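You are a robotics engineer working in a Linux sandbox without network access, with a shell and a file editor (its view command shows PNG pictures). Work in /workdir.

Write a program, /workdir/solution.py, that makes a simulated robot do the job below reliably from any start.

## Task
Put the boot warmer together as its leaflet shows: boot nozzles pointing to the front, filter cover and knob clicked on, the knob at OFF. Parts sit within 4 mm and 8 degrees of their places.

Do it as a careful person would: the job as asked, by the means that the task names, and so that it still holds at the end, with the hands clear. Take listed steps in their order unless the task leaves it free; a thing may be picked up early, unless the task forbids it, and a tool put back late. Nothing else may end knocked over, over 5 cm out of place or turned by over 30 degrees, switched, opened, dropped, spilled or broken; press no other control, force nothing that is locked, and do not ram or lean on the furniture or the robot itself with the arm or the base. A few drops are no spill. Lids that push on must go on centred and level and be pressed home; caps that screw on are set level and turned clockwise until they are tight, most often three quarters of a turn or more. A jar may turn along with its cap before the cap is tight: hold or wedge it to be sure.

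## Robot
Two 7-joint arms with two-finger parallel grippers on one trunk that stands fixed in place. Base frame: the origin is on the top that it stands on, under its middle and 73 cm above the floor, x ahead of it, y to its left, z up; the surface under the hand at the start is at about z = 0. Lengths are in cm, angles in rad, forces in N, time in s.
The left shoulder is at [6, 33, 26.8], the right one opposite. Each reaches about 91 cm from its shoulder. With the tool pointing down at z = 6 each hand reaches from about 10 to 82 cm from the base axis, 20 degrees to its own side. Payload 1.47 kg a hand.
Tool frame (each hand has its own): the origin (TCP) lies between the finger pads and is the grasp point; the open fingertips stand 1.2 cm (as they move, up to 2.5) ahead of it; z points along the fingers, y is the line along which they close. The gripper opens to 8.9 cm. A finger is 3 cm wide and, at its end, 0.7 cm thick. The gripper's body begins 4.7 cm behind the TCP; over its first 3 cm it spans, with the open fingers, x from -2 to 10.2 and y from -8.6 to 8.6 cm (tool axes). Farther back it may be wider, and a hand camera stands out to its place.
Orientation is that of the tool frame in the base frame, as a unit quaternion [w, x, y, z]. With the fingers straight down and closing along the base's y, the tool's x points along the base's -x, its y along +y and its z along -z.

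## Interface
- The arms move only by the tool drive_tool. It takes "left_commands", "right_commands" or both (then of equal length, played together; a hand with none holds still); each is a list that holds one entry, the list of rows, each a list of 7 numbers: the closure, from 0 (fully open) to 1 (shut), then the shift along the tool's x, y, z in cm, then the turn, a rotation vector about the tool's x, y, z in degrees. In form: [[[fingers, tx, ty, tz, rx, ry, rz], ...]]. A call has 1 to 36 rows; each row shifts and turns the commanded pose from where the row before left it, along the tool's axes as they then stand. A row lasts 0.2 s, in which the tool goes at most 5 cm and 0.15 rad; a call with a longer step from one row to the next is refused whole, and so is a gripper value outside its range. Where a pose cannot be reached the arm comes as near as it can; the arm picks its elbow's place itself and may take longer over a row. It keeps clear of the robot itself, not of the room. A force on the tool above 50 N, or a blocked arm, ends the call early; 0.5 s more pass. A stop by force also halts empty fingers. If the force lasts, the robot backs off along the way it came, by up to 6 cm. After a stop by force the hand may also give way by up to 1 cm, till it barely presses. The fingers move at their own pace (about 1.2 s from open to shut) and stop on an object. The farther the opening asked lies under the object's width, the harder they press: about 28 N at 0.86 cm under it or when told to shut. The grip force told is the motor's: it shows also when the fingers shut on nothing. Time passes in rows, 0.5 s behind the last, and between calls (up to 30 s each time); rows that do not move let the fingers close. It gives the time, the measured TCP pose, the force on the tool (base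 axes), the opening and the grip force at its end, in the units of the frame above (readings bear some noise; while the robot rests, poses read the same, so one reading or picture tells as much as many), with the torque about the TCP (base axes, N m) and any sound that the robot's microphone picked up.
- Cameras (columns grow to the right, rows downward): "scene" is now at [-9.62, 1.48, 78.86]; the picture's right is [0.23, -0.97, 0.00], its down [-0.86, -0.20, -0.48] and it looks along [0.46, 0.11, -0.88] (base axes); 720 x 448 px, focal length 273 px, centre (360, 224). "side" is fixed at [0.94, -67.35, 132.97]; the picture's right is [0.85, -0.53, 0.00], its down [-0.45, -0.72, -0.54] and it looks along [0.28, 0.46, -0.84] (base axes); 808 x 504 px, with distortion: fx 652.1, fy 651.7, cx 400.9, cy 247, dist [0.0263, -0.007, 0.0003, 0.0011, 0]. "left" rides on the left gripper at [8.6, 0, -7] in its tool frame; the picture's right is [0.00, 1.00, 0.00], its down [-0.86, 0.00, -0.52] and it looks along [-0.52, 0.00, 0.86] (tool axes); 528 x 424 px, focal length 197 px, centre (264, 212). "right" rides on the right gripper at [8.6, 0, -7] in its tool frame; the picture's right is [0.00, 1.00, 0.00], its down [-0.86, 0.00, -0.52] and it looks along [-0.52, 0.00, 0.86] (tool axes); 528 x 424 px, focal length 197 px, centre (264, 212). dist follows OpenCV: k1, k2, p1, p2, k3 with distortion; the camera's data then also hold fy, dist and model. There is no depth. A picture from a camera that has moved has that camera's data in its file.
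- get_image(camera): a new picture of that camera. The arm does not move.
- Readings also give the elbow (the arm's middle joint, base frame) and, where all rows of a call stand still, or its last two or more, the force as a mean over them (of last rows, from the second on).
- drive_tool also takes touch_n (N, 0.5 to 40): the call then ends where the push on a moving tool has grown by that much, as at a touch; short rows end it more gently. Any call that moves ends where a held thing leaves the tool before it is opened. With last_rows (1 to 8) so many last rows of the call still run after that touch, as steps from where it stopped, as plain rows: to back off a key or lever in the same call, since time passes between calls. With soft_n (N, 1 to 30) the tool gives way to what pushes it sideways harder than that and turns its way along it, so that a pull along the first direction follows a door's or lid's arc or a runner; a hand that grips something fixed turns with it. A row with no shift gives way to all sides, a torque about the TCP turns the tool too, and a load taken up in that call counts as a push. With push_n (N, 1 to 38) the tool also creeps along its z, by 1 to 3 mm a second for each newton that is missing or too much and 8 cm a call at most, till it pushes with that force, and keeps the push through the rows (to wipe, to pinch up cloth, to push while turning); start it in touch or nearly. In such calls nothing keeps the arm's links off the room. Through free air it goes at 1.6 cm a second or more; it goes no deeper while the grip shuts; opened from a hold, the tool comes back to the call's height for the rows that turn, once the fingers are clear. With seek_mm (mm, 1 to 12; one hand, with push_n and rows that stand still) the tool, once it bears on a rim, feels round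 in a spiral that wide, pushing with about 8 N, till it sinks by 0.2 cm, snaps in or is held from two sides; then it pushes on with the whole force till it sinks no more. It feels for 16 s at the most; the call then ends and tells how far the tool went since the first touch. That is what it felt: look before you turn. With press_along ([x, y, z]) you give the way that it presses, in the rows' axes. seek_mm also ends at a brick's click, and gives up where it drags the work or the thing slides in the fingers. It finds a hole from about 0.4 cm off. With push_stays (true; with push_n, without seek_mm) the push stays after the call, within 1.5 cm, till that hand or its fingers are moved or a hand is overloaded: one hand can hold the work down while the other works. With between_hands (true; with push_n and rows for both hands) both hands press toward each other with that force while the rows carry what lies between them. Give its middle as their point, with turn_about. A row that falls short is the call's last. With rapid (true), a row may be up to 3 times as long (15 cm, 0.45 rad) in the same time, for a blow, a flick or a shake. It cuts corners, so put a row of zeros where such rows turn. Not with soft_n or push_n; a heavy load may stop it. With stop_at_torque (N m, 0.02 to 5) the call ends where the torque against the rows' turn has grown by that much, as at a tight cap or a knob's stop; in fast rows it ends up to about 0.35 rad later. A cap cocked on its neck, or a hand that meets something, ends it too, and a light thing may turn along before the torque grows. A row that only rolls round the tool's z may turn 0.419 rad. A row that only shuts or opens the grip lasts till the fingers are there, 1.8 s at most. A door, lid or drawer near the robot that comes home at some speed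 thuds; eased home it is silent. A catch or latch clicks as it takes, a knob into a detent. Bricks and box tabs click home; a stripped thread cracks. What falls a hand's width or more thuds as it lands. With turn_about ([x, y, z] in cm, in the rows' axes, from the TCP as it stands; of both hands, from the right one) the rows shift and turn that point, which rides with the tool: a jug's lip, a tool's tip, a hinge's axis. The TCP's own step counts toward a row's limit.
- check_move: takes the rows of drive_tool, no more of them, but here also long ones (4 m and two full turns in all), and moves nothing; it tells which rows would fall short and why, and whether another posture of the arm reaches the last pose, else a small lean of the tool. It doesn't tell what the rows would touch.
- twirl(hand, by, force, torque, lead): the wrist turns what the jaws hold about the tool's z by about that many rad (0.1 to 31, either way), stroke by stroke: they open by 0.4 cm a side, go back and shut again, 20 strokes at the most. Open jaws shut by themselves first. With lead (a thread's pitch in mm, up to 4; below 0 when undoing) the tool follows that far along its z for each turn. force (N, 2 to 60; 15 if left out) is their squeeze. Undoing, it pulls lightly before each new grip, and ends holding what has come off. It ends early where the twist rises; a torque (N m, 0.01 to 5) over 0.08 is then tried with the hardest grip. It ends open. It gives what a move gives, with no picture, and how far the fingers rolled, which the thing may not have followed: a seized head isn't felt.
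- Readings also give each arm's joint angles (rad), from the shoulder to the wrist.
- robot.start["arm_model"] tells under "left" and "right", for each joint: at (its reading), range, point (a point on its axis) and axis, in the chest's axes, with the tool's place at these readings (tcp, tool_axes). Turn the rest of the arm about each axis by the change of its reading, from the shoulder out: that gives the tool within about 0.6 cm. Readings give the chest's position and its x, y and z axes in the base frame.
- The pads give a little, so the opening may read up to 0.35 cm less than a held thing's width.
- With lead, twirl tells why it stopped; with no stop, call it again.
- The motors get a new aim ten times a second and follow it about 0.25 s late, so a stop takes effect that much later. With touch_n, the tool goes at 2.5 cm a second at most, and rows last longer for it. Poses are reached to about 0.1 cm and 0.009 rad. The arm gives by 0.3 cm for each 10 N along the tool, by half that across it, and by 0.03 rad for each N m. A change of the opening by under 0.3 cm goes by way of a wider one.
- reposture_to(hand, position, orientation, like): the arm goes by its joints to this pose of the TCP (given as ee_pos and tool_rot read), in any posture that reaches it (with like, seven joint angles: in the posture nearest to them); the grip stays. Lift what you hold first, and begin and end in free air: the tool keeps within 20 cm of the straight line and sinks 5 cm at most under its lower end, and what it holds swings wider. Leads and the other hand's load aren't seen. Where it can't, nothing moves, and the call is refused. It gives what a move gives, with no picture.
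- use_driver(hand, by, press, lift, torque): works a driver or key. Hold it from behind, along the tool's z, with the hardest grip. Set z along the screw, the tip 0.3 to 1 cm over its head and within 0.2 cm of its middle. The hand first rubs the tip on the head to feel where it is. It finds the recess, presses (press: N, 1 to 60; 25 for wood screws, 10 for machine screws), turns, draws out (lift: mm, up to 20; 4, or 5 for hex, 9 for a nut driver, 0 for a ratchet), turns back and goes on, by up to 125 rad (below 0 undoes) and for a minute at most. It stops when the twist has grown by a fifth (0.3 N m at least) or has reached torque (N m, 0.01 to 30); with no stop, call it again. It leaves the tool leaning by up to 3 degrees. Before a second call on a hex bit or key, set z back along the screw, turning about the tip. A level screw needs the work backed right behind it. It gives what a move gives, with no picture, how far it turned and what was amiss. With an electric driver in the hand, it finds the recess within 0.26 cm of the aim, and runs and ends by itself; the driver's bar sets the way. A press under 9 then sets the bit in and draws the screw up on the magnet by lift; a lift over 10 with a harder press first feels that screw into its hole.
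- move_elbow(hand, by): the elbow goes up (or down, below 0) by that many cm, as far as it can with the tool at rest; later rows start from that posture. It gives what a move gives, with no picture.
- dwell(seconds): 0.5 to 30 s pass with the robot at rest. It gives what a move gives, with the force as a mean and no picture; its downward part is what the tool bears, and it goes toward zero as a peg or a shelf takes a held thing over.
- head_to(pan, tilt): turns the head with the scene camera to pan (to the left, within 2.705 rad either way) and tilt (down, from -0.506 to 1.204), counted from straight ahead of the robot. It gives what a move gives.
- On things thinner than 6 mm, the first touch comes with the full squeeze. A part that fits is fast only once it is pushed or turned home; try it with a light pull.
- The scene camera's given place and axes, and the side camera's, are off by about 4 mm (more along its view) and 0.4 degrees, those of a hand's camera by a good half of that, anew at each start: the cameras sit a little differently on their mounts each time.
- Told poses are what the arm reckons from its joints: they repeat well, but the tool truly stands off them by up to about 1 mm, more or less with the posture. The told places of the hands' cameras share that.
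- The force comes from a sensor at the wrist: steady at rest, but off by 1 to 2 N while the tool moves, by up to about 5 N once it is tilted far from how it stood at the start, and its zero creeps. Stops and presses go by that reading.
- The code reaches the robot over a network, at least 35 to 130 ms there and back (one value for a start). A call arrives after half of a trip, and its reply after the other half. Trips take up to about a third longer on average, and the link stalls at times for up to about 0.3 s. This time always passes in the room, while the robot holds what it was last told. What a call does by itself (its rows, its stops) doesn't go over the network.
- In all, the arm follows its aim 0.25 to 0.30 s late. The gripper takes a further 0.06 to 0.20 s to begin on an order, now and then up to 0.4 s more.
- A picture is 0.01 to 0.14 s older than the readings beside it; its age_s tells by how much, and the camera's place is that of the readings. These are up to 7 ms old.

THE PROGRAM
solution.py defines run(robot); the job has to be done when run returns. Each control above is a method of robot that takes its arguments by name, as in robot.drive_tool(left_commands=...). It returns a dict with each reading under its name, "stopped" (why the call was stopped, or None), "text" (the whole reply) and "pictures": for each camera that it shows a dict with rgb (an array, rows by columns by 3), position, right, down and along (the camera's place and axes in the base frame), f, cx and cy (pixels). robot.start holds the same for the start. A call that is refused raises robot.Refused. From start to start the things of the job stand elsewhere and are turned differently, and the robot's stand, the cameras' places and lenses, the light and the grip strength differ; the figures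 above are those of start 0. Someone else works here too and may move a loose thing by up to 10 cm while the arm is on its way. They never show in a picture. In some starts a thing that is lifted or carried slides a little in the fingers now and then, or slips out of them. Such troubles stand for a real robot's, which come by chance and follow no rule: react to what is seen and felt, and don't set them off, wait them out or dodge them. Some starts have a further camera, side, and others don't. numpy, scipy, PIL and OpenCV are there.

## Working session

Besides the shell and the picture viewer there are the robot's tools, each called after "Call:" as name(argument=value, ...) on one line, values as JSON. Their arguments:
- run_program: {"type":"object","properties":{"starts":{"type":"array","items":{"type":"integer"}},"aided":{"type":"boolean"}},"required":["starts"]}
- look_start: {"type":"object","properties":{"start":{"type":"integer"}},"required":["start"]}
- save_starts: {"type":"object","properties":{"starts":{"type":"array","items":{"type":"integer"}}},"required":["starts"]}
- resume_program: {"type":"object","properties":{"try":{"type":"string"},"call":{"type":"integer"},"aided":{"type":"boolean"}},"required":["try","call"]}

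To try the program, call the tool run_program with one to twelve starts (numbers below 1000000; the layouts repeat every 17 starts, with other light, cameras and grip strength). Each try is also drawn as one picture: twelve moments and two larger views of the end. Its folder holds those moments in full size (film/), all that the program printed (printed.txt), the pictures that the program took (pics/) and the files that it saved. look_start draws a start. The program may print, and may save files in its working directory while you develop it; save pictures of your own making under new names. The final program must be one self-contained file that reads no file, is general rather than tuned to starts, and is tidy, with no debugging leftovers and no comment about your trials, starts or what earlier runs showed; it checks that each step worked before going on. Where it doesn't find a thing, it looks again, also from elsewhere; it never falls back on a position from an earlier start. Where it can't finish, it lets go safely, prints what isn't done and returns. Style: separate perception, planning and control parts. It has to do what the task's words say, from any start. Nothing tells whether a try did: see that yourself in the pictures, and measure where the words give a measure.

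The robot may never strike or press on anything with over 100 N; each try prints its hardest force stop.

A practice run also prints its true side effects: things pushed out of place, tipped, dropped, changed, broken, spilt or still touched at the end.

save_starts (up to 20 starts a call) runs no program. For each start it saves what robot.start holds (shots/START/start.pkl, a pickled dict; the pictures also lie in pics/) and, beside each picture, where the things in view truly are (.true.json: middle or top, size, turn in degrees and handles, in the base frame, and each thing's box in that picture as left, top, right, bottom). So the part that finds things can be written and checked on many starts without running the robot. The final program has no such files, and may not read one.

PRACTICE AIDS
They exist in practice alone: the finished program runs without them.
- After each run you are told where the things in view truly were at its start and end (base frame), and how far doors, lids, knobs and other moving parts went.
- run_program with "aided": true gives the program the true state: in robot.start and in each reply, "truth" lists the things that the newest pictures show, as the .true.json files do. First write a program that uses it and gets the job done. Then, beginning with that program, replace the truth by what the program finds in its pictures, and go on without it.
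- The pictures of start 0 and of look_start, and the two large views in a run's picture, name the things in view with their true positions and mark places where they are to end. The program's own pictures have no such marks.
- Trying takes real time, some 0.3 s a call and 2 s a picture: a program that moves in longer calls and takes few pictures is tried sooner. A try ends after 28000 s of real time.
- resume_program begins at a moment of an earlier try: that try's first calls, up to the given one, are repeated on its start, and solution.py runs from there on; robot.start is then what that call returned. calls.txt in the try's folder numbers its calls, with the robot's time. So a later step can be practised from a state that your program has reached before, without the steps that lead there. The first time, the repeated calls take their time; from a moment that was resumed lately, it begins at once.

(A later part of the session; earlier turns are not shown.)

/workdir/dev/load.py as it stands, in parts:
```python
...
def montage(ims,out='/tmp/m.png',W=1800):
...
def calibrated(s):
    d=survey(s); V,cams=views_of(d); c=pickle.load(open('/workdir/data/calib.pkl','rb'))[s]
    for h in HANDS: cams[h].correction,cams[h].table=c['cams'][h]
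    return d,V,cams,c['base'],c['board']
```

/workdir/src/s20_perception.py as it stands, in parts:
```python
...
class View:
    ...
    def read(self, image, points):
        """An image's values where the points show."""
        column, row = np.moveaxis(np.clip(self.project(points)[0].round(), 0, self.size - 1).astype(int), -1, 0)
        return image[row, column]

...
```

```bash
cd /workdir; cat src/s20_perception.py
```

```text
# ======================================================================================
# Perception: colours, outlines, and the search for things in the hand cameras' pictures
# ======================================================================================

# Colours against the table's: the ranges of tint, warmth and brightness (all logarithms), and how they fade out.
PALETTE = {
    "table": ((-0.03, 0.005, 0.012), (-0.025, 0.015, 0.02), (-1.5, 0.3, 0.2)),
    "wood": ((0.085, 0.17, 0.03), (0.22, 0.46, 0.045), (-1.6, 0.3, 0.2)),
    "dark": ((0.045, 0.07, 0.016), (-0.07, 0.06, 0.04), (-4.0, -0.65, 0.1)),
    "grey": ((0.045, 0.08, 0.016), (-0.07, 0.08, 0.04), (-4.0, -0.15, 0.12)),
    "white": ((0.04, 0.1, 0.025), (0.0, 0.1, 0.04), (0.1, 0.9, 0.1)),
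    "teal": ((-1.6, -0.35, 0.09), (0.0, 0.25, 0.08), (-3.5, -0.3, 0.2)),
    "orange": ((0.38, 0.7, 0.06), (0.35, 1.1, 0.12), (-2.5, 0.1, 0.2)),
}
PART_COLOURS = ("grey", "white", "teal", "orange")


def shades(rgb):
    """Tint, warmth and brightness."""
    red, green, blue = np.moveaxis(np.log(rgb + 4.0), -1, 0)
    return np.stack([red - green + 0.4 * (blue - green), green - blue, (red + green + blue) / 3], -1)


@dataclass
class Camera:
    """What has been learnt about a hand's camera: how it sits on its mount, and how the table looks to it."""
    correction: np.ndarray = field(default_factory=pose)
    table: np.ndarray = None


class View:
    """A picture from a hand's camera. The robot's boxes say what of the robot was in the way."""

    def __init__(self, picture, camera, robot):
        axes = np.array([picture["right"], picture["down"], picture["along"]]).T
        self.told = pose(Rotation.from_matrix(axes).as_matrix(), picture["position"])
        self.tool = self.told @ inverse(CAMERA_MOUNT)
        self.camera, self.robot = camera, robot
        self.rgb, self.focal = picture["rgb"], picture["f"]
        self.centre = np.array([picture["cx"], picture["cy"]]) - 0.5
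        self.size = np.array(self.rgb.shape[1::-1])

    @property
    def pose(self):
        return self.told @ self.camera.correction

    @property
    def eye(self):
        return self.pose[:3, 3]

    def project(self, points):
        """Pixels and depths."""
        local = apply(inverse(self.pose), points)
        return local[..., :2] / np.maximum(local[..., 2:], 0.1) * self.focal + self.centre, local[..., 2]

    def frames(self, pixels, depth):
        return (depth > 1) & ((pixels > 3) & (pixels < self.size - 4)).all(-1)

    def sees(self, points, blockers=Boxes()):
        seen = self.frames(*self.project(points))
        seen[seen] = ~(self.robot + blockers).hide(self.eye, points[seen])
        return seen

    def read(self, image, points):
        """An image's values where the points show."""
        column, row = np.moveaxis(np.clip(self.project(points)[0].round(), 0, self.size - 1).astype(int), -1, 0)
        return image[row, column]

    def smooth(self, sigma):
        return cv2.GaussianBlur(self.rgb.astype(np.float32), (0, 0), sigma)

    @cached_property
    def sharp(self):
        return self.smooth(0.6)

    @cached_property
    def likenesses(self):
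        """How well each pixel matches each colour, from 0 to 255."""
        image = self.smooth(0.9)
        channels = cv2.split(shades(image) - self.camera.table.astype(np.float32))
        grain, images = (1.0 / (image[..., 1] + 4)) ** 2, {}
        for name, ranges in PALETTE.items():
            off = sum((values - np.clip(values, low, high)) ** 2 / (fade ** 2 + grain)
                      for values, (low, high, fade) in zip(channels, ranges))
            images[name] = (255 * np.exp(-off / 2)).astype(np.uint8)
        return images

    @cached_property
    def shares(self):
        """How likely each pixel is to show each colour rather than another, from 0 to 255."""
        names = ("table", "wood", *PART_COLOURS)
        total = sum(self.likeness(name) for name in names) + 0.02
        return {name: (self.likenesses[name] / total).astype(np.uint8) for name in names}

    def likeness(self, colour):
        return self.likenesses[colour] * np.float32(1 / 255)

    def share(self, *colours):
        return sum(self.shares[name] * np.float32(1 / 255) for name in colours)


def ground_grid(x_range, y_range, step, z=0.0):
    x, y = np.meshgrid(np.arange(*x_range, step), np.arange(*y_range, step), indexing="ij")
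    return np.stack([x, y, np.full(x.shape, float(z))], -1)


def learn_table_colour(camera, views):
    """Takes the table's colour from the ground right before the robot."""
    points = ground_grid((9, 21), (-40, 40), 0.7).reshape(-1, 3)
    samples = np.concatenate([shades(view.read(view.smooth(1.5), points[view.sees(points, COLUMNS + MAST)]))
                              for view in views if view.camera is camera])
    middle = np.median(samples, 0)
    for width in (0.06, 0.03, 0.02):
        plain = samples[np.linalg.norm(samples[:, :2] - middle[:2], axis=1) < width]
        middle = np.median(plain, 0)
    camera.table = np.r_[middle[:2], np.percentile(plain[:, 2], 60)]


def mosaic(views, points, image_of, blockers=Boxes()):
    """The mean of some image over the views that see each point, and how many do."""
    flat = points.reshape(-1, 3)
    total, count = np.zeros(len(flat)), np.zeros(len(flat))
    for view in views:
        seen = view.sees(flat, blockers)
        total[seen] += view.read(image_of(view), flat[seen])
        count += seen
    return (total / np.maximum(count, 1)).reshape(points.shape[:-1]), count.reshape(points.shape[:-1])


# ---- Outlines ----------------------------------------------------------------------

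RIM, CREASE, MARK = range(3)


def outline(shape, T, view, blockers):
    """The visible points on a shape's lines, with their pixels, outward normals and type of line."""
    eye = apply(inverse(T), view.eye)
    facing = np.einsum("ekj,ej->ek", shape.edge_normals, eye - shape.edges[:, 0]) > 0
    rim = facing[:, 0] != facing[:, 1]
    drawn = rim | (shape.is_crease & facing[:, 0])
    marked = np.einsum("ij,ij->i", shape.mark_normals, unit(eye - shape.marks[:, 0])) > 0.25
    lines = np.concatenate([np.where(facing[:, 0, None, None], shape.edges, shape.edges[:, ::-1])[drawn],
                            shape.marks[marked]])
    types = np.r_[np.where(rim[drawn], RIM, CREASE), np.full(marked.sum(), MARK)]
    ends, depth = view.project(apply(T, lines))
    run = ends[:, 1] - ends[:, 0]
    length = np.linalg.norm(run, axis=1)
    counts = np.where((length > 1.5) & (depth.max(1) > 1), np.clip(length / 3, 1, 80), 0).astype(int)
    line = np.repeat(np.arange(len(lines)), counts)
    along = (np.arange(len(line)) - np.repeat(np.cumsum(counts) - counts, counts) + 0.5) / counts[line]
    points = lines[line, 0] + along[:, None] * (lines[line, 1] - lines[line, 0])
    keep = view.sees(apply(T, points), blockers) & ~shape.hides(eye, points)
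    line, points = line[keep], apply(T, points[keep])
    pixels = view.project(points)[0]
    tangents = unit(view.project(points + 0.1 * unit(lines[line, 1] - lines[line, 0]) @ T[:3, :3].T)[0] - pixels)
    return points, pixels, tangents @ np.array([[0, 1], [-1, 0]]), types[line]


def sample(image, pixels):
    return cv2.remap(image, pixels.astype(np.float32), None, cv2.INTER_LINEAR, borderMode=cv2.BORDER_REPLICATE)


class Tracer:
    """Looks for a shape's lines in one view."""

    def __init__(self, shape, view, blockers, colour=None):
        self.shape, self.view, self.blockers, self.colour = shape, view, blockers, colour

    def measure(self, T, reach):
        """For each point on the lines: the pixels to the nearest edge, its trust, and how a twist changes that."""
        points, pixels, normals, types = outline(self.shape, T, self.view, self.blockers)
        if not len(points):
            return np.zeros(0), np.zeros(0), np.zeros((0, 6))
        steps = np.arange(-reach - 1, reach + 1.01, 0.5)
        across = pixels[:, None] + steps[:, None] * normals[:, None]
        tangents = normals[:, None, ::-1] * [1, -1]
        before, on, after = (sample(self.view.sharp, across + k * tangents) for k in (-1.2, 0, 1.2))
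        profile = (before + on + after) / 3
        slope = profile[:, 2:] - profile[:, :-2]
        strength = np.where((types == MARK)[:, None], np.maximum(slope.sum(2), 0) / 1.7, np.linalg.norm(slope, axis=2))
        skew = np.linalg.norm(after - before, axis=2)[:, 1:-1] / 2.4
        trust = strength ** 2 / (strength ** 2 + 4 * skew ** 2 + (2 + 0.03 * profile[:, 1:-1].mean(2)) ** 2)
        appeal = np.sqrt(strength) * trust * np.exp(-0.5 * (steps[1:-1] / reach) ** 2)
        if self.colour:
            mask = self.view.shares[self.colour]
            inside, outside = (sample(mask, across[:, 1:-1] + k * normals[:, None]) / 255 for k in (-1.5, 1.5))
            appeal *= np.where((types == RIM)[:, None], 0.35 + np.maximum(inside - outside, -0.25), 1)
        peak = (strength[:, 1:-1] >= strength[:, :-2]) & (strength[:, 1:-1] > strength[:, 2:])
        row, best = np.arange(len(points)), np.where(peak, appeal[:, 1:-1], -1).argmax(1) + 1
        low, top, high = (strength[row, best + k] for k in (-1, 0, 1))
        offsets = steps[best + 1] + np.clip(0.25 * (low - high) / np.minimum(low - 2 * top + high, -1e-6), -0.5, 0.5)
        depth = self.view.project(points)[1]
        lean = -((pixels - self.view.centre) * normals).sum(1)
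        pull = np.c_[normals * self.view.focal, lean] / depth[:, None] @ self.view.pose[:3, :3].T
        levers = points - apply(T, self.shape.middle)
        return offsets, trust[row, best] * peak.any(1), np.c_[pull, np.cross(levers, pull)]

    def equations(self, T, reach):
        offsets, trust, J = self.measure(T, reach)
        weights = trust / (1 + (offsets / (0.35 * reach)) ** 2) ** 2
        return (J.T * weights) @ J, J.T @ (weights * offsets)

    def support(self, T):
        """How many of the line's points lie on an edge, and how many there are."""
        offsets, trust, _ = self.measure(T, 1.5)
        return (trust * np.exp(-0.5 * (offsets / 0.6) ** 2)).sum(), len(offsets)


def stiffness(shifts, degrees, axes=np.eye(3)):
    """How firmly a pose is believed, given its spreads along and about three axes."""
    frame = np.kron(np.eye(2), axes)
    return frame @ np.diag(np.r_[np.broadcast_to(shifts, 3), np.radians(np.broadcast_to(degrees, 3))] ** -2.0) @ frame.T


@dataclass
class Fit:
    pose: np.ndarray
    hits: float
    points: int

    @property
    def quality(self):
        return self.hits / (self.points + 10)

    @property
    def merit(self):
        return self.hits - 0.4 * self.points


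def fit(tracers, guess, belief, reaches=(5, 4, 3, 2, 1.5, 1.5), believed=None):
    """The pose near a guess at which a shape's lines lie on the pictures' edges."""
    T, middle = guess, tracers[0].shape.middle
    believed = guess if believed is None else believed
    for reach in reaches:
        A, b = (sum(terms) for terms in zip(*(tracer.equations(T, reach) for tracer in tracers)))
        twist = np.linalg.solve(A + belief, b + belief @ twist_between(T, believed, middle))
        T = nudge(T, twist, apply(T, middle))
    return Fit(T, *np.sum([tracer.support(T) for tracer in tracers], 0))


def calibrate(views, base, blockers=Boxes()):
    """Sets how the cameras sit on their mounts so that all views agree on the base. Gives the base's fit."""
    cameras = list({id(view.camera): view.camera for view in views}.values())
    tracers = [Tracer(BASE, view, blockers) for view in views]
    level = shift(*base[:2, 3], BOARD_TOP) @ turn(Z, heading(base[:3, 0]))
    size = 6 + 6 * len(cameras)
    for reach in (6, 4, 3, 2, 1.5, 1.5):
        A, b, pivot = np.zeros((size, size)), np.zeros(size), apply(base, BASE.middle)
        A[:6, :6] = stiffness((5, 5, 0.03), (0.05, 0.05, 10))
        b[:6] = A[:6, :6] @ twist_between(base, level, BASE.middle)
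        for k, camera in enumerate(cameras, 1):
            own = slice(6 * k, 6 * k + 6)
            A[own, own] = stiffness(0.1, 0.12)
            b[own] = A[own, own] @ twist_between(camera.correction, pose())
            for tracer in (t for t in tracers if t.view.camera is camera):
                R = tracer.view.pose[:3, :3]
                M = np.zeros((6, size))
                M[:, :6], M[:, own] = np.eye(6), -np.kron(np.eye(2), R)
                M[:3, 6 * k + 3:6 * k + 6] = -np.cross(R.T, pivot - tracer.view.eye).T
                A_view, b_view = tracer.equations(base, reach)
                A, b = A + M.T @ A_view @ M, b + M.T @ b_view
        twists = np.linalg.solve(A, b).reshape(-1, 6)
        base = nudge(base, twists[0], pivot)
        for camera, twist in zip(cameras, twists[1:]):
            camera.correction = camera.correction @ nudge(pose(), twist, np.zeros(3))
    return Fit(base, *np.sum([tracer.support(base) for tracer in tracers], 0))


# ---- The base, the board and the room ------------------------------------------------

def match_rectangle(evidence, grid, half_x, half_y):
    """Where an upright rectangle is best filled by the evidence, with little of it around."""
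    step = grid[1, 0, 0] - grid[0, 0, 0]
    reach = np.hypot(half_x, half_y) + 4
    around = ground_grid((-reach // step * step, reach + step), (-reach // step * step, reach + step), step)
    best = (-np.inf, None)
    for yaw in range(-90, 90, 3):
        beyond = (np.abs(apply(turn(Z, -yaw), around)[..., :2]) - (half_x, half_y)).max(2)
        kernel = np.where(beyond < 0, 1.0, np.where(beyond < 3, -1.0, 0.0))
        anchor = np.unravel_index(np.linalg.norm(around, axis=2).argmin(), beyond.shape)[::-1]
        score = cv2.filter2D(evidence, -1, kernel, anchor=tuple(map(int, anchor)), borderType=cv2.BORDER_CONSTANT)
        if score.max() > best[0]:
            best = score.max(), shift(*grid.reshape(-1, 3)[score.argmax(), :2]) @ turn(Z, yaw)
    return best[1]


def find_base(views, blockers=COLUMNS + MAST):
    grid = ground_grid((8, 75), (-65, 65), 0.8, BOARD_TOP + BASE_TOP)
    dark, count = mosaic(views, grid, lambda view: view.share("grey"), blockers)
    spot = shift(z=BOARD_TOP) @ match_rectangle((2 * dark - 1) * (count > 0), grid, 10, 15)
    return fit_base(views, [spot @ S for S in spins(2)], blockers)


def fit_base(views, guesses, blockers):
    """The base's best fit from starting points in and around the guesses."""
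    tracers = [Tracer(BASE, view, blockers, "grey") for view in views if view.sees(apply(guesses[0], BASE.vertices)).any()]
    belief = stiffness((3, 3, 0.1), (0.2, 0.2, 10))
    return max((fit(tracers, guess @ shift(x, y), belief) for guess in guesses
                for x, y in itertools.product((-0.8, 0, 0.8), repeat=2)), key=lambda found: found.merit)


def find_board(views, base):
    blockers = COLUMNS + MAST + BASE_BOXES.at(base)
    grid = ground_grid((8, 75), (-85, 85), 0.8, BOARD_TOP)
    wood, _ = mosaic(views, grid, lambda view: view.share("wood") - view.share("table"), blockers)
    spot = match_rectangle(wood, grid, 16.5, 44)
    spot = max((spot @ S for S in spins(2)), key=lambda T: T[:3, 0] @ base[:3, 0])
    tracers = [Tracer(BOARD, view, blockers, "wood") for view in views]
    return fit(tracers, spot, stiffness((3, 3, 0.02), (0.02, 0.02, 5)), (8, 6, 4, 3, 2, 1.5))


def find_leaflet(views, board):
    """The leaflet's stand, somewhere behind the board."""
    panel = apply(LEAFLET_PANEL, ground_grid((-21, 21.1), (1, 30), 1.5)[..., [2, 0, 1]].reshape(-1, 3))
    spots = [board @ shift(x, y) for x in np.arange(14, 30, 0.8) for y in np.arange(-24, 24.1, 0.8)]
    points = np.array([apply(spot, panel) for spot in spots])
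    score = np.zeros(len(spots))
    for view in views:
        paper = view.share("white") - 3 * view.share("table", "wood")
        score += (view.read(paper, points) * view.frames(*view.project(points))).sum(1)
    tracers = [Tracer(LEAFLET, view, BOARD_BOXES.at(board), "white") for view in views]
    belief = stiffness((2, 2, 0.05), (0.1, 0.1, 8))
    found = max((fit(tracers, spots[score.argmax()] @ shift(x) @ LEAFLET_PANEL, belief, (8, 6, 4, 3, 2, 1.5))
                 for x in (-1.5, 0, 1.5)), key=lambda f: f.merit)
    return found.pose @ inverse(LEAFLET_PANEL), found.quality


def find_table(views, board):
    """The table top as far as it is seen, as a box."""
    grid = ground_grid((-50, 60), (-100, 100), 1.0)
    share, _ = mosaic(views, apply(board, grid), lambda view: view.share("table"), COLUMNS + MAST)
    x, y, _ = grid[ndimage.binary_opening(share > 0.6, np.ones((3, 3)))].T
    return Boxes.spanning((x.min() - 0.5, x.max() + 0.5, y.min() - 0.5, y.max() + 0.5, -5, 0)).at(board)


@dataclass(eq=False)
class Thing:
    kind: Kind
    pose: np.ndarray

    @property
    def boxes(self):
        return self.kind.boxes.at(self.pose)

    @property
    def middle(self):
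        return apply(self.pose, self.kind.shape.middle)


def boxes_of(things):
    return sum((thing.boxes for thing in things), Boxes())


@dataclass
class Scene:
    """Where things are. Fitted parts are kept in the base's frame, under their places."""
    base: np.ndarray
    board: np.ndarray
    leaflet: np.ndarray
    table: Boxes
    clutter: Boxes = field(default_factory=Boxes)
    loose: list = field(default_factory=list)
    fitted: dict = field(default_factory=dict)

    @property
    def ground(self):
        return self.table + BOARD_BOXES.at(self.board)

    @property
    def wall(self):
        """The wall is taken to stand where the table ends."""
        return Boxes([self.table.poses[0] @ shift(self.table.halves[0, 0] + 10, 0, 50)], [(10, 200, 60)])

    def assembled(self):
        return [Thing(thing.kind, self.base @ thing.pose) for thing in self.fitted.values()]

    def fixtures(self):
        return (COLUMNS + MAST + CRADLES.at(self.board) + LEAFLET_BOXES.at(self.leaflet) + self.clutter
                + boxes_of(self.assembled()))

    def solids(self, without=None):
        """Everything that stands on the ground."""
        parts = boxes_of(thing for thing in self.loose if thing is not without)
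        return self.fixtures() + (BASE_BOXES + BASE_FITTINGS).at(self.base) + parts

    def height(self, points):
        """The height of the table, the board or the base under some points."""
        tops = BOARD_BOXES.at(self.board) + BASE_BOXES.at(self.base)
        above = points * [1, 1, 0] + [0, 0, 0.6], points * [1, 1, 0] + [0, 0, 4]
        return BOARD_TOP * (tops.distance(above[0]) < 0) + BASE_TOP * (tops.distance(above[1]) < 0)


def find_clutter(views, scene):
    """Boxes over whatever else lies on the table: spots where no view shows the table's colour or a part's."""
    step = 2.0
    grid = apply(scene.board, ground_grid((-45, 45), (-95, 95), step))
    foreign, count = mosaic(views, grid, lambda view: 1 - view.share("table", *PART_COLOURS[:3]), scene.solids())
    flat = grid.reshape(-1, 3)
    open_ground = (scene.table.distance(flat - Z) < -0.9) & (BOARD_BOXES.at(scene.board).distance(flat) > 2)
    spots = (foreign > 0.6) & (count > 1) & open_ground.reshape(count.shape)
    labels, _ = ndimage.label(ndimage.binary_dilation(spots))
    spans = [(a.start, a.stop - 1, b.start, b.stop - 1) for k, (a, b) in enumerate(ndimage.find_objects(labels), 1)
             if (spots & (labels == k)).sum() > 1]
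    return Boxes.spanning(*[(-45 + step * x0, -45 + step * x1, -95 + step * y0, -95 + step * y1, 0, 7)
                            for x0, x1, y0, y1 in spans]).at(scene.board)


# ---- Loose parts ---------------------------------------------------------------------

class Votes:
    """For each part's colour, a grid of how well the views agree that something of that colour is there."""

    STEP = 0.6

    def __init__(self, views, scene, low, high):
        self.low = np.array(low, float)
        axes = [np.arange(a, b, self.STEP, dtype=np.float32) for a, b in zip(low, high)]
        grid = np.stack(np.meshgrid(*axes, indexing="ij"), -1)
        self.columns = grid[:, :, 0].astype(float)
        points = grid.reshape(-1, 3)
        total, count = np.zeros((len(points), len(PART_COLOURS)), np.float32), np.zeros(len(points), np.float32)
        for view in views:
            evidence, depth = self._evidence(view, scene)
            pixels, distance = view.project(points)
            seen = np.nonzero(view.frames(pixels, distance))[0]
            column, row = pixels[seen].round().astype(int).T
            free = distance[seen] < depth[row, column] + 0.3
            total[seen[free]] += evidence[row[free], column[free]]
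            count[seen[free]] += 1
        self.grids = {colour: (total[:, k] / (count + 0.5)).reshape(grid.shape[:3])
                      for k, colour in enumerate(PART_COLOURS)}

    @staticmethod
    def _evidence(view, scene):
        """For each pixel: whether it shows each colour rather than what is known to lie there, and how far that is."""
        column, row = np.meshgrid(*(np.arange(1, n, 3) - c for n, c in zip(view.size, view.centre)))
        rays = np.stack([column, row, np.full(row.shape, view.focal)], -1).reshape(-1, 3) / view.focal
        layers = [scene.table, BOARD_BOXES.at(scene.board) + CRADLES.at(scene.board), BASE_BOXES.at(scene.base),
                  view.robot + (COLUMNS + MAST + LEAFLET_BOXES.at(scene.leaflet)).grown(0.2) + scene.clutter
                  + boxes_of(scene.loose + scene.assembled())]
        depths = np.array([boxes.depth(view.eye, rays @ view.pose[:3, :3].T) for boxes in layers] + [0 * rays[:, 0] + 1e3])
        table, wood, dark, grey, white = (view.likeness(name) for name in ("table", "wood", "dark", "grey", "white"))
        known = np.zeros_like(table)
        anything = np.maximum.reduce([table, wood, grey, white])
        for k, likeness in enumerate((table, wood, dark, anything, anything)):
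            there = cv2.dilate((depths.argmin(0) == k).reshape(row.shape).astype(np.uint8), np.ones((2, 2), np.uint8))
            known = np.maximum(known, likeness * cv2.resize(there, tuple(view.size), interpolation=cv2.INTER_NEAREST))
        own = np.stack([grey, np.maximum(white, 0.4 * grey), view.likeness("teal"), view.likeness("orange")], -1)
        evidence = (own - known[..., None]) / (np.maximum(own.max(2), known) + 0.05)[..., None]
        evidence[..., 1] = np.where(known > 0.5 * grey, evidence[..., 1], np.maximum(evidence[..., 1], 0))
        depth = cv2.resize(depths.min(0).reshape(row.shape), tuple(view.size), interpolation=cv2.INTER_NEAREST)
        return np.where(evidence < 0, 2 * evidence, evidence), depth

    def fill(self, kind, attitude, positions):
        """The mean vote over a part's skin, for one attitude at many positions."""
        grid = self.grids[kind.colour]
        cells = np.rint((positions[:, None] + apply(attitude, kind.skin) - self.low) / self.STEP).astype(np.int32)
        return grid[tuple(np.clip(cells[..., k], 0, grid.shape[k] - 1) for k in range(3))].mean(1)

    def guesses(self, kind, scene, attitudes, count, lifts=(0.0,)):
        """The poses that the votes favour, with their fills: at some places, and a few at each."""
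        peaks = ndimage.uniform_filter(self.grids[kind.colour], 2).max(2)
        spots = self.columns[ndimage.binary_dilation(peaks > min(0.45, 0.7 * peaks.max()))]
        spots = spots[np.argsort(-peaks[tuple(np.rint((spots - self.low)[:, :2] / self.STEP).astype(int).T)])[:2500]]
        levels = [np.c_[spots[:, :2], scene.height(spots + offset)] for offset in (0 * X, 2 * X, -2 * X, 2 * Y, -2 * Y)]
        positions = np.unique(np.concatenate([p + lift * Z for p in levels for lift in lifts]).round(2), axis=0)
        fills = np.array([self.fill(kind, attitude, positions) for attitude in attitudes])
        solids, chosen, places = scene.solids(), [], []
        for a, p in zip(*np.unravel_index(np.argsort(-fills, axis=None)[:30000], fills.shape)):
            near = [(T, S) for T, S in places if np.linalg.norm(T - positions[p]) < 2.5]
            if fills[a, p] < 0.08 or len(chosen) >= count:
                break
            if len(near) >= 4 or any(np.einsum("sij,ij->s", S, attitudes[a][:3, :3]).max() > 2.8 for _, S in near):
                continue
            T = shift(*positions[p]) @ attitudes[a]
            places.append((positions[p], (attitudes[a] @ np.array(kind.symmetries))[:, :3, :3]))
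            if kind.boxes.clearance(T[None], solids[solids.poses[:, 2, 3] > 2.5], 1)[0] > -1.0:
                chosen.append(T)
        return chosen


def resting_attitudes(kind, step=10):
    """Each way of resting at each heading, leaving out those that look alike."""
    attitudes = []
    for rest in kind.rests:
        for yaw in range(0, 360, step):
            T = turn(Z, yaw) @ rest
            alike = (T @ np.array(kind.symmetries))[:, :3, :3]
            if not any(np.einsum("sij,ij->s", alike, known[:3, :3]).max() > 2.985 for known in attitudes):
                attitudes.append(T)
    return attitudes


def tracers_for(kind, T, views, blockers, count=6):
    """Tracers in the views that show a part best."""
    points = apply(T, kind.skin[::7])
    worth = [view.sees(points, blockers).mean() / np.linalg.norm(view.eye - points.mean(0)) for view in views]
    return [Tracer(kind.shape, views[k], blockers.near(points.mean(0), 40), kind.colour)
            for k in np.argsort(worth)[::-1][:count] if worth[k] > 0]


def find_parts(views, scene, wanted, low, high):
    """Searches a region for the wanted kinds of parts, and adds those that it finds to the scene's loose ones."""
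    votes, wanted, found = Votes(views, scene, low, high), list(wanted), []
    belief, candidates = stiffness((1, 1, 0.5), (6, 6, 15)), []
    for kind in {kind.name: kind for kind in wanted}.values():
        for guess in votes.guesses(kind, scene, resting_attitudes(kind), 6 + 5 * sum(k is kind for k in wanted)):
            tracers = tracers_for(kind, guess, views, scene.solids().grown(-0.1))
            if tracers:
                result = fit(tracers, guess, belief, (4, 3, 2.5, 2, 1.5))
                candidates.append((result, Thing(kind, result.pose), votes.fill(kind, result.pose, np.zeros((1, 3)))[0]))
    return candidates
```

```bash
cd /workdir; cat src/s15_arm.py src/s30_planning.py src/s40_control.py; cat dev/load.py dev/t_parts.py dev/survey_main.py
```

```text
class Arm:
    """The kinematics of one arm, worked out for many postures at a time."""

    LEVER = 30.0  # cm that weigh as much as one radian

    def __init__(self, model, chest):
        self.zero = np.array(model["at"], float)
        self.low, self.high = np.array(model["range"], float).T
        self.points = apply(chest, model["point"])
        self.axes = unit(np.array(model["axis"]) @ chest[:3, :3].T)
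        self.tool = chest @ pose(Rotation.from_matrix(np.array(model["tool_axes"]).T).as_matrix(), model["tcp"])
        self.shoulder = self.points[1]
        _, shoulder, crook, elbow, wrist, _, flange = self.points
        back = self.axes[4] * np.sign(self.axes[4] @ (elbow - wrist))
        balls = [(0, shoulder, 10.5), (1, (shoulder + crook) / 2, 8.0), (2, crook, 7.0), (2, elbow, 9.0),
                 (3, wrist + 27 * back, 7.0), (3, wrist + 18 * back, 6.5), (4, wrist + 9 * back, 7.5), (4, wrist, 7.5),
                 (5, flange - 9 * self.tool[:3, 2], 5.5), (5, flange - 3 * self.tool[:3, 2], 4.8)]
        self.ball_links, self.ball_centres, self.ball_radii = (np.array(column) for column in zip(*balls))

    def _motions(self, q):
        """How each link has moved from the model's posture."""
        R = Rotation.from_rotvec(((q - self.zero)[..., None] * self.axes).reshape(-1, 3)).as_matrix()
        M = np.tile(np.eye(4), (len(q), 7, 1, 1))
        M[..., :3, :3] = R.reshape(-1, 7, 3, 3)
        M[..., :3, 3] = self.points - np.einsum("njab,jb->nja", M[..., :3, :3], self.points)
        for j in range(1, 7):
            M[:, j] = M[:, j - 1] @ M[:, j]
        return M

    def tools(self, q):
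        return self._motions(np.atleast_2d(q))[:, 6] @ self.tool

    def balls(self, q):
        """The centres of the balls that wrap the links."""
        M = self._motions(np.atleast_2d(q))[:, self.ball_links]
        return np.einsum("njab,jb->nja", M[..., :3, :3], self.ball_centres) + M[..., :3, 3]

    def boxes(self, q):
        return Boxes([shift(*c) for c in self.balls(q)[0]], np.repeat(0.85 * self.ball_radii[:, None], 3, 1))

    def _jacobians(self, q):
        M = self._motions(q)
        tools = M[:, 6] @ self.tool
        axes = np.einsum("njab,jb->nja", M[..., :3, :3], self.axes)
        levers = tools[:, None, :3, 3] - np.einsum("njab,jb->nja", M[..., :3, :3], self.points) - M[..., :3, 3]
        return tools, np.concatenate([np.cross(axes, levers) / self.LEVER, axes], 2).transpose(0, 2, 1)

    def follow(self, targets, seeds):
        """The postures next to the seeds that reach the targets, and which of them do. The third joint rests."""
        q = np.array(np.broadcast_to(seeds, (len(targets), 7)))
        miss = np.ones(len(q))
        for _ in range(40):
            busy = np.nonzero(miss > 3e-4)[0]
            if not len(busy):
                break
            tools, J = self._jacobians(q[busy])
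            J[:, :, 2] = 0
            error = np.c_[(targets[busy, :3, 3] - tools[:, :3, 3]) / self.LEVER,
                          rotation_vector(targets[busy, :3, :3] @ tools[:, :3, :3].transpose(0, 2, 1))]
            miss[busy] = np.linalg.norm(error, axis=1)
            JT = J.transpose(0, 2, 1)
            step = (JT @ np.linalg.solve(J @ JT + 1e-3 * np.eye(6), error[..., None]))[..., 0]
            q[busy] += step * np.minimum(1, 0.6 / (np.abs(step).max(1, keepdims=True) + 1e-9))
        return q, (miss < 2e-3) & self._within(q)

    def _within(self, q):
        return ((q > self.low + 0.08) & (q < self.high - 0.08)).all(1)

    def solve(self, targets):
        """The easiest elbow-up posture for each target, and its strain: infinite where there is none."""
        best, least = np.zeros((len(targets), 7)), np.full(len(targets), np.inf)
        wrists = targets[:, :3, 3] - 25 * targets[:, :3, 2] - self.shoulder
        for roll in (0.0, 1.3, -1.3):
            todo = np.nonzero(least > 0.6)[0]
            if not len(todo):
                break
            seeds = np.tile([0, 0, 0, 1.3, roll, 1.3, 0], (len(todo), 1))
            seeds[:, 0] = self.axes[0, 2] * np.arctan2(wrists[todo, 1], wrists[todo, 0])
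            turned = self.tools(seeds)[:, :3, :3].transpose(0, 2, 1) @ targets[todo, :3, :3]
            seeds[:, 6] = (self.axes[6] @ self.tool[:3, 2]
                           * np.arctan2(turned[:, 1, 0] - turned[:, 0, 1], turned[:, 0, 0] + turned[:, 1, 1]))
            q, _ = self.follow(targets[todo], seeds)
            q[:, 4::2] = (q[:, 4::2] + np.pi) % (2 * np.pi) - np.pi
            q, reached = self.follow(targets[todo], np.clip(q, self.low, self.high))
            strain = np.where(reached, self.strain(q), np.inf)
            better = strain < least[todo]
            best[todo[better]], least[todo[better]] = q[better], strain[better]
        return best, least

    def strain(self, q):
        """Grows near the joints' stops, near singular postures and with a twisted forearm."""
        room = np.minimum(q - self.low, self.high - q)
        agility = np.linalg.svd(self._jacobians(q)[1], compute_uv=False)[:, -1]
        return ((np.maximum(1 - room / 0.5, 0) ** 2).sum(1) * 2 + np.maximum(1 - agility / 0.25, 0) ** 2 * 4
                + 0.12 * q[:, 4] ** 2 + 0.02 * q[:, 6] ** 2)


# ======================================================================================
# Planning: routes through the room, viewpoints, and how to take each part to its place
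# ======================================================================================

CRUISE = 14.5  # between places, the hand and its load stay above the tallest loose part
ROOM = 2.5  # and this far from everything


class Mover:
    """An arm in its surroundings, with the fingers at one opening and perhaps a load between them."""

    def __init__(self, arm, obstacles, gap, load=None):
        self.arm, self.obstacles = arm, obstacles
        self.hand = hand_boxes(gap) + (load or Boxes())
        self.outline = self.hand.corners().reshape(-1, 3)

    def link_room(self, q):
        """How far the links stay from the obstacles, the arm's own column aside."""
        balls = self.arm.balls(q)[:, 1:]
        others = self.obstacles[np.linalg.norm(self.obstacles.poses[:, :2, 3] - self.arm.shoulder[:2], axis=1) > 1]
        return (others.distance(balls.reshape(-1, 3)).reshape(len(q), -1) - self.arm.ball_radii[1:]).min(1)

    def room(self, q):
        tools = self.arm.tools(q)
        shoulder = self.arm.boxes(q[0])[:1]
        return np.minimum(self.hand.clearance(tools, self.obstacles + shoulder), self.link_room(q) + 1.0)

    def lowest(self, T):
        return apply(T, self.outline)[:, 2].min()

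    def _raised(self, q, level):
        """The posture straight above q in which nothing hangs lower than the level, or None."""
        T = self.arm.tools(q)[0]
        above, reached = self.arm.follow((shift(z=max(level - self.lowest(T), 0)) @ T)[None], q)
        return above[0] if reached[0] else None

    def _is_free(self, q):
        room = self.room(q)
        way = np.r_[0, np.cumsum(np.linalg.norm(np.diff(self.arm.tools(q)[:, :3, 3], axis=0), axis=1))]
        need = np.minimum(room[0] + 0.12 * np.maximum(way - 8, 0), room[-1] + 0.12 * np.maximum(way[-1] - way - 8, 0))
        return (room > np.minimum(need - 0.25, ROOM)).all()

    def _bends(self, a, b):
        """Postures to pass through on the way from a to b: none, on the straight line, or nearer the robot."""
        yield []
        middle = (a + b) / 2
        T, ends = self.arm.tools(middle)[0], self.arm.tools([a, b])[:, :3, 3].mean(0)
        hub = np.array([self.arm.shoulder[0] + 30, 0.8 * self.arm.shoulder[1], ends[2] + 4])
        for point in (ends, (ends + hub) / 2, hub):
            q, reached = self.arm.follow(pose(T[:3, :3], point)[None], middle)
            if reached[0]:
                yield [q[0]]

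    def route(self, start, goal):
        """Stretches of postures that lead from one posture to another, or None."""
        tools = self.arm.tools([start, goal])
        close = np.linalg.norm(tools[0, :2, 3] - tools[1, :2, 3]) < 3 and np.abs(goal - start).max() < 0.6
        for level in ([-np.inf] if close else []) + [CRUISE + rise for rise in (0, 5, 10, 15, 20, 27, 35)]:
            a, b = (self._raised(q, level) for q in (start, goal))
            a, b = start if a is None else a, goal if b is None else b
            for bend in self._bends(a, b):
                keys = [start, a, *bend, b, goal]
                stretches = [np.linspace(p, q, int(np.abs(q - p).max() / 0.05) + 2)
                             for p, q in zip(keys, keys[1:]) if np.abs(q - p).max() > 1e-3]
                if not stretches or self._is_free(np.concatenate(stretches)):
                    return stretches
        return None


def viewpoint(target, distance, azimuth, elevation, lead=8.0):
    """The tool pose whose camera stands at this bearing from the target, on the hand's far side from it.

    The target then shows lead degrees off the tool's axis, toward the fingers.
    """
    bearing = turn(Z, azimuth) @ turn(Y, 90 - elevation)
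    T = bearing @ turn(Y, -lead) @ turn(X, 180)
    T[:3, 3] = target + distance * bearing[:3, 2] - T[:3, :3] @ CAMERA_MOUNT[:3, 3]
    return T


# ======================================================================================
# Control: rows for the robot, and what it reads back
# ======================================================================================

class Setback(Exception):
    """A step that didn't go as planned."""


def rows_along(path, closure, stride):
    """Rows that follow a path of tool poses, setting off and ending gently."""
    steps = np.array([separation(A, B) for A, B in zip(path, path[1:])])
    effort = np.r_[0, np.cumsum(np.maximum(steps[:, 0] / stride, steps[:, 1] / 7.5) + 1e-9)]
    count = int(np.ceil(effort[-1]))
    shares = np.ones(count) if count < 2 else np.r_[0.5, np.ones(count - 1), 0.5]
    places = np.interp(np.cumsum(shares) / shares.sum() * effort[-1], effort, np.arange(len(path)))
    rows, here = [], path[0]
    for place in places:
        k = min(int(place), len(path) - 2)
        there = between(path[k], path[k + 1], place - k)
        step = inverse(here) @ there
        rows.append([closure, *step[:3, 3].tolist(), *np.degrees(rotation_vector(step[:3, :3])).tolist()])
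        here = there
    return rows


class Hand:
    """One arm of the robot, with its gripper and its camera."""

    def __init__(self, robot, name):
        self.robot, self.name = robot, name
        start = robot.start
        self.arm = Arm(start["arm_model"][name], pose(np.array(start["chest axes"]).T, start["chest position"]))
        self._read(start)
        self.closure = float(np.clip(1 - self.gap / OPEN_GAP, 0, 1))

    def _read(self, reply):
        w, x, y, z = reply[f"{self.name}_tool_rot"]
        self.pose = pose(Rotation.from_quat([x, y, z, w]).as_matrix(), reply[f"{self.name}_ee_pos"])
        self.joints = np.array(reply[f"{self.name}_joint angles"], float)
        self.gap = reply[f"{self.name}_finger_gap"]
        self.force = np.array(reply[f"{self.name}_wrist_force"], float)
        self.reply = reply
        return reply["stopped"]

    def _drive(self, rows, **options):
        """Plays the rows. Gives the reason why they were stopped, or None."""
        for first in range(0, len(rows), 36):
            commands = {f"{self.name}_commands": [rows[first:first + 36]]}
            stopped = self._read(self.robot.drive_tool(**commands, **options))
            if stopped:
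                return stopped
        return None

    def _still(self, count=1):
        return [[self.closure, 0, 0, 0, 0, 0, 0]] * count

    def slide(self, *targets, stride=3.0, **options):
        """Goes in straight lines through the targets."""
        corners = [self.pose, *targets]
        rows = [row for A, B in zip(corners, corners[1:]) for row in rows_along([A, B], self.closure, stride)]
        return self._drive(rows, **options)

    def travel(self, stretches, target):
        """Follows a route and ends at the target, in the route's last posture."""
        rows, here = [], self.pose
        for k, postures in enumerate(stretches):
            path = [here, *self.arm.tools(postures[1:])]
            path[-1] = here = target if k == len(stretches) - 1 else path[-1]
            rows += rows_along(path, self.closure, 4.0)
        stopped = self._drive(rows)
        if not stopped and stretches and self._posture_error(stretches[-1][-1]) > 6:
            stopped = self._reposture(target, stretches[-1][-1])
        if not stopped and self._is_off(target, 0.3):
            stopped = self.slide(target)
        if stopped or self._is_off(target, 0.6):
            raise Setback(f"the {self.name} hand didn't get through: {stopped or 'out of reach'}")

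    def _is_off(self, target, tolerance):
        distance, angle = separation(self.pose, target)
        return distance > tolerance or angle > 3 * tolerance

    def _posture_error(self, q):
        actual, planned = self.arm.balls([self.joints, q])
        return np.linalg.norm(actual - planned, axis=1).max()

    def _reposture(self, target, q):
        x, y, z, w = Rotation.from_matrix(target[:3, :3]).as_quat().tolist()
        try:
            return self._read(self.robot.reposture_to(hand=self.name, position=target[:3, 3].tolist(),
                                                      orientation=[w, x, y, z], like=q.tolist()))
        except self.robot.Refused:
            return None

    def open_to(self, gap):
        self.closure = float(np.clip(1 - gap / OPEN_GAP, 0, 1))
        self._drive(self._still())

    def picture(self):
        return self.robot.get_image(camera=self.name)["pictures"][self.name]
import pickle,sys,json,glob,time,os
_SRC=sorted(glob.glob('/workdir/src/s*.py'))
for _f in _SRC: exec(compile(open(_f).read(),_f,'exec'))
np.set_printoptions(precision=2,suppress=True,linewidth=200)
def start(s): return pickle.load(open(f'/workdir/shots/{s}/start.pkl','rb'))
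def survey(s): return pickle.load(open(f'/workdir/data/survey{s}.pkl','rb'))
KINDS={k.name:k for k,_ in STOCK}
def upright_truth(truth):
    out=[]
    for t in truth:
        k=KINDS.get(t['name'])
        if k and t['tilt']==0:
            T=turn(Z,t['yaw']+90); T[:3,3]=np.array(t['centre'])-T[:3,:3]@k.shape.middle; out.append((k,T))
    return out
def base_y(truth): return [t['centre'][1] for t in truth if t['name']=='boot warmer base'][0]
def views_of(d):
    chest=pose(None,(0.01,0.01,26.8)); arms={h:Arm(d['arm_model'][h],chest) for h in HANDS}; cams={h:Camera() for h in HANDS}; out=[]
    for sh in d['shots']:
        B=Boxes()
        for h,(T,q,g) in sh['state'].items():
            B=B+(arms[h].boxes(q)[:5]+hand_boxes(g).grown(0.1)[:12].at(T) if h==sh['hand'] else arms[h].boxes(q)+hand_boxes(g).at(T))
        v=View(sh['pic'],cams[sh['hand']],B); v.tag=sh['tag']; v.hand=sh['hand']; out.append(v)
    return out,cams
def draw(view,items,box=None,sc=3,gain=1.,pad=8):
    im=cv2.resize(np.clip(view.rgb[:,:,::-1]*gain,0,255).astype(np.uint8),None,fx=sc,fy=sc,interpolation=cv2.INTER_CUBIC); pts=[]
    for shape,T,occ in items:
        P,uv,n,ty=outline(shape,T,view,occ)
        for u,k in zip(uv,ty):
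            cv2.circle(im,tuple(int(round(v*4)) for v in (u+0.5)*sc-0.5),4,[(0,255,0),(255,0,255),(0,255,255)][k],-1,cv2.LINE_AA,2); pts.append(u)
    if box is None and pts:
        pts=np.array(pts); box=[*np.maximum(pts.min(0)-pad,0),*(pts.max(0)+pad)]
    if box is not None:
        x0,y0,x1,y1=[int(v*sc) for v in box]; im=im[y0:y1,x0:x1]
    return im
def wire(im,v,B,sc,col=(0,255,0)):
    for c in B.corners():
        uv,z=v.project(c)
        if z.min()<1: continue
        for i in range(8):
            for b in(1,2,4):
                if not i&b: cv2.line(im,tuple(int(x) for x in (uv[i]+.5)*sc),tuple(int(x) for x in (uv[i|b]+.5)*sc),col,1,cv2.LINE_AA)
def montage(ims,out='/tmp/m.png',W=1800):
    rows=[];cur=[];w=0
    for i in ims:
        i=i[:,:W]
        if w+i.shape[1]>W: rows.append(cur);cur=[];w=0
        cur.append(i); w+=i.shape[1]
    rows.append(cur); R=[]
    for r in rows:
        H=max(i.shape[0] for i in r); x=np.hstack([cv2.copyMakeBorder(i,0,H-i.shape[0],0,0,0) for i in r]); R.append(cv2.copyMakeBorder(x,0,2,0,W-x.shape[1],0))
    cv2.imwrite(out,np.vstack(R))
def calibrated(s):
    d=survey(s); V,cams=views_of(d); c=pickle.load(open('/workdir/data/calib.pkl','rb'))[s]
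    for h in HANDS: cams[h].correction,cams[h].table=c['cams'][h]
    return d,V,cams,c['base'],c['board']
exec(open('/workdir/dev/load.py').read())
for s in map(int,sys.argv[1:]):
    d,V,cams,base,board=calibrated(s); by=base_y(d['truth']); t=[time.time()]
    far=[v for v in V if v.tag=='far']
    leaflet,lq=find_leaflet(far,board); t.append(time.time()); table=find_table(V,board); t.append(time.time())
    scene=Scene(base,board,leaflet,table); scene.clutter=find_clutter(V,scene); t.append(time.time())
    C=find_parts(V,scene,[k for k,n in STOCK for _ in range(n)],(5,by-66,0.3),(74,by+64,13)); t.append(time.time())
    print('==',s,'leaflet',leaflet[:3,3]-(55.05,by,0),round(lq,2),'table',table.corners()[0][[0,7]].round(0).tolist(),'clutter',[c[[0,7],:2].round(0).tolist() for c in scene.clutter.corners()],np.diff(t).round(1))
    C.sort(key=lambda c:-c[0].merit); taken=[]
    for r,th,fill in C:
        tr=min((x for x in d['truth'] if x['name']==th.kind.name),key=lambda x:np.linalg.norm(x['centre']-th.middle)); e=np.linalg.norm(tr['centre']-th.middle)
        over=any(th.kind.boxes.clearance(th.pose[None],o.boxes,1)[0]<-0.6 for o in taken)
        if not over: taken.append(th)
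        if not over: print(f"{'  ' if e<1.2 else 'X '}{th.kind.name:13s}",th.middle.round(1),f"err {e:.2f} q {r.quality:.2f} merit {r.merit:.0f} n {r.points:.0f} fill {fill:.2f} tilt {np.degrees(np.arccos(th.pose[2,2].clip(-1,1))):.0f}/{tr['tilt']}")

import pickle
def run(robot):
    hands={h:Hand(robot,h) for h in HANDS}
    truth={}
    for t in robot.start['truth']: truth[(t['name'],tuple(t['centre']))]=t
    by=([t['centre'][1] for t in truth.values() if t['name'] in('boot warmer board','boot warmer base')]+[12.0])[0]
    room=COLUMNS+MAST+Boxes.spanning((5,80,-100,100,-5,13),(75,90,-100,100,0,100))+LEAFLET_BOXES.at(shift(55,by))
    shots=[]
    def go(h,T):
        H=hands[h]; O=hands['left' if h=='right' else 'right']
        M=Mover(H.arm,room+O.arm.boxes(O.joints)+hand_boxes(O.gap).at(O.pose),H.gap)
        q,s=H.arm.solve(T[None])
        if not np.isfinite(s[0]): print('no ik',h,T[:3,3]); return False
        r=M.route(H.joints,q[0])
        if r is None: print('no route',h,T[:3,3]); return False
        t0=H.reply['time']
        try: H.travel(r,T)
        except Setback as e: print('SETBACK',e,H.reply['text']); return False
        if H._posture_error(q[0])>3: print(h,T[:3,3].round(1),'err',np.round(separation(H.pose,T),2),'posture',round(H._posture_error(q[0]),1),'dq',(H.joints-q[0]).round(2),'n',len(r),'dt',round(H.reply['time']-t0,1))
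        return True
    def shot(h,tag):
        r=robot.get_image(camera=h)
        for t in r.get('truth',[]): truth[(t['name'],tuple(t['centre']))]=t
        shots.append(dict(hand=h,tag=tag,pic=r['pictures'][h],state={k:(v.pose,v.joints,v.gap) for k,v in hands.items()}))
    def park(h):
        s=1 if h=='left' else -1
        go(h,shift(14,s*60,40)@turn(Z,180+s*70)@DOWN)
    park('right')
    for h,s in(('left',1),('right',-1)):
        for y in (54,32,10):
            if go(h,viewpoint(np.array([25,s*y,0]),44,0,76,lead=11)): shot(h,'near')
        for az in ((-130,-50,20,90) if s==1 else (130,50,-20,-90)):
            if go(h,viewpoint(np.array([34.4,by,8.2]),27,az,70,lead=12)): shot(h,'base')
        for y in (10,30,50):
            if go(h,viewpoint(np.array([50,by+s*y,0]),43,0,77,lead=10)): shot(h,'far')
        park(h)
    pickle.dump(dict(shots=shots,truth=list(truth.values()),arm_model=robot.start['arm_model']),open('survey.pkl','wb'))
```

```bash
cd /workdir; cat > /tmp/a.py <<'E'
exec(open('/workdir/dev/load.py').read())
d,V,cams,base,board=calibrated(3)
ims=[]
for v in V:
    if v.tag!='base':
        ims.append(v.rgb[:,:,::-1].copy())
montage(ims,W=1600)
print(len(V),[ (v.hand,v.tag) for v in V])
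for t in d['truth']: print(t['name'],np.round(t['centre'],1),t.get('yaw'),t.get('tilt'))
E
python /tmp/a.py; nproc; free -g
```

```text
20 [('left', 'near'), ('left', 'near'), ('left', 'near'), ('left', 'base'), ('left', 'base'), ('left', 'base'), ('left', 'base'), ('left', 'far'), ('left', 'far'), ('left', 'far'), ('right', 'near'), ('right', 'near'), ('right', 'near'), ('right', 'base'), ('right', 'base'), ('right', 'base'), ('right', 'base'), ('right', 'far'), ('right', 'far'), ('right', 'far')]
boot tube [45.9 38.2  6.6] -15.0 0
boot tube [ 34.4 -20.    6.6] -79.0 0
boot tube [62.6 47.7  2.1] 106.0 90
boot tube [ 27.2 -35.9   5.4] 152.0 0
boot nozzle [38.  51.   4.7] -90.0 0
glove tube [15.2 25.5  1.5] -95.0 90
glove paddle [18.7 36.5  4.8] 77.0 0
boot nozzle [ 38.  -27.    4.7] -90.0 0
glove tube [51.7 -2.9  6. ] 82.0 0
glove paddle [ 60.5 -22.9   1.3] -98.0 96
air filter [27.4 46.5  3.7] -90.0 0
drip trough [19.4 -3.8  1.9] -84.0 14
filter cover [27.4 35.   2.3] -90.0 0
timer knob [ 25.8 -27.9   2.2] 112.0 0
boot warmer base [34.4 12.   5.3] -90.0 0
dryer ball [ 36.  -55.2   2.6] -35.0 4
ball holder [ 10.9 -58.    1.3] -90.0 0
dryer ball [ 28.7 -59.7   2.6] 137.0 4
boot warmer board [37.9 12.   1.4] -90.0 0
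boot warmer leaflet [64.7 12.  13.3] -90.0 0
dryer ball [ 28.2 -51.1   2.6] -176.0 4
2
               total        used        free      shared  buff/cache   available
Mem:               3           0           3           0           0           3
Swap:              0           0           0
```

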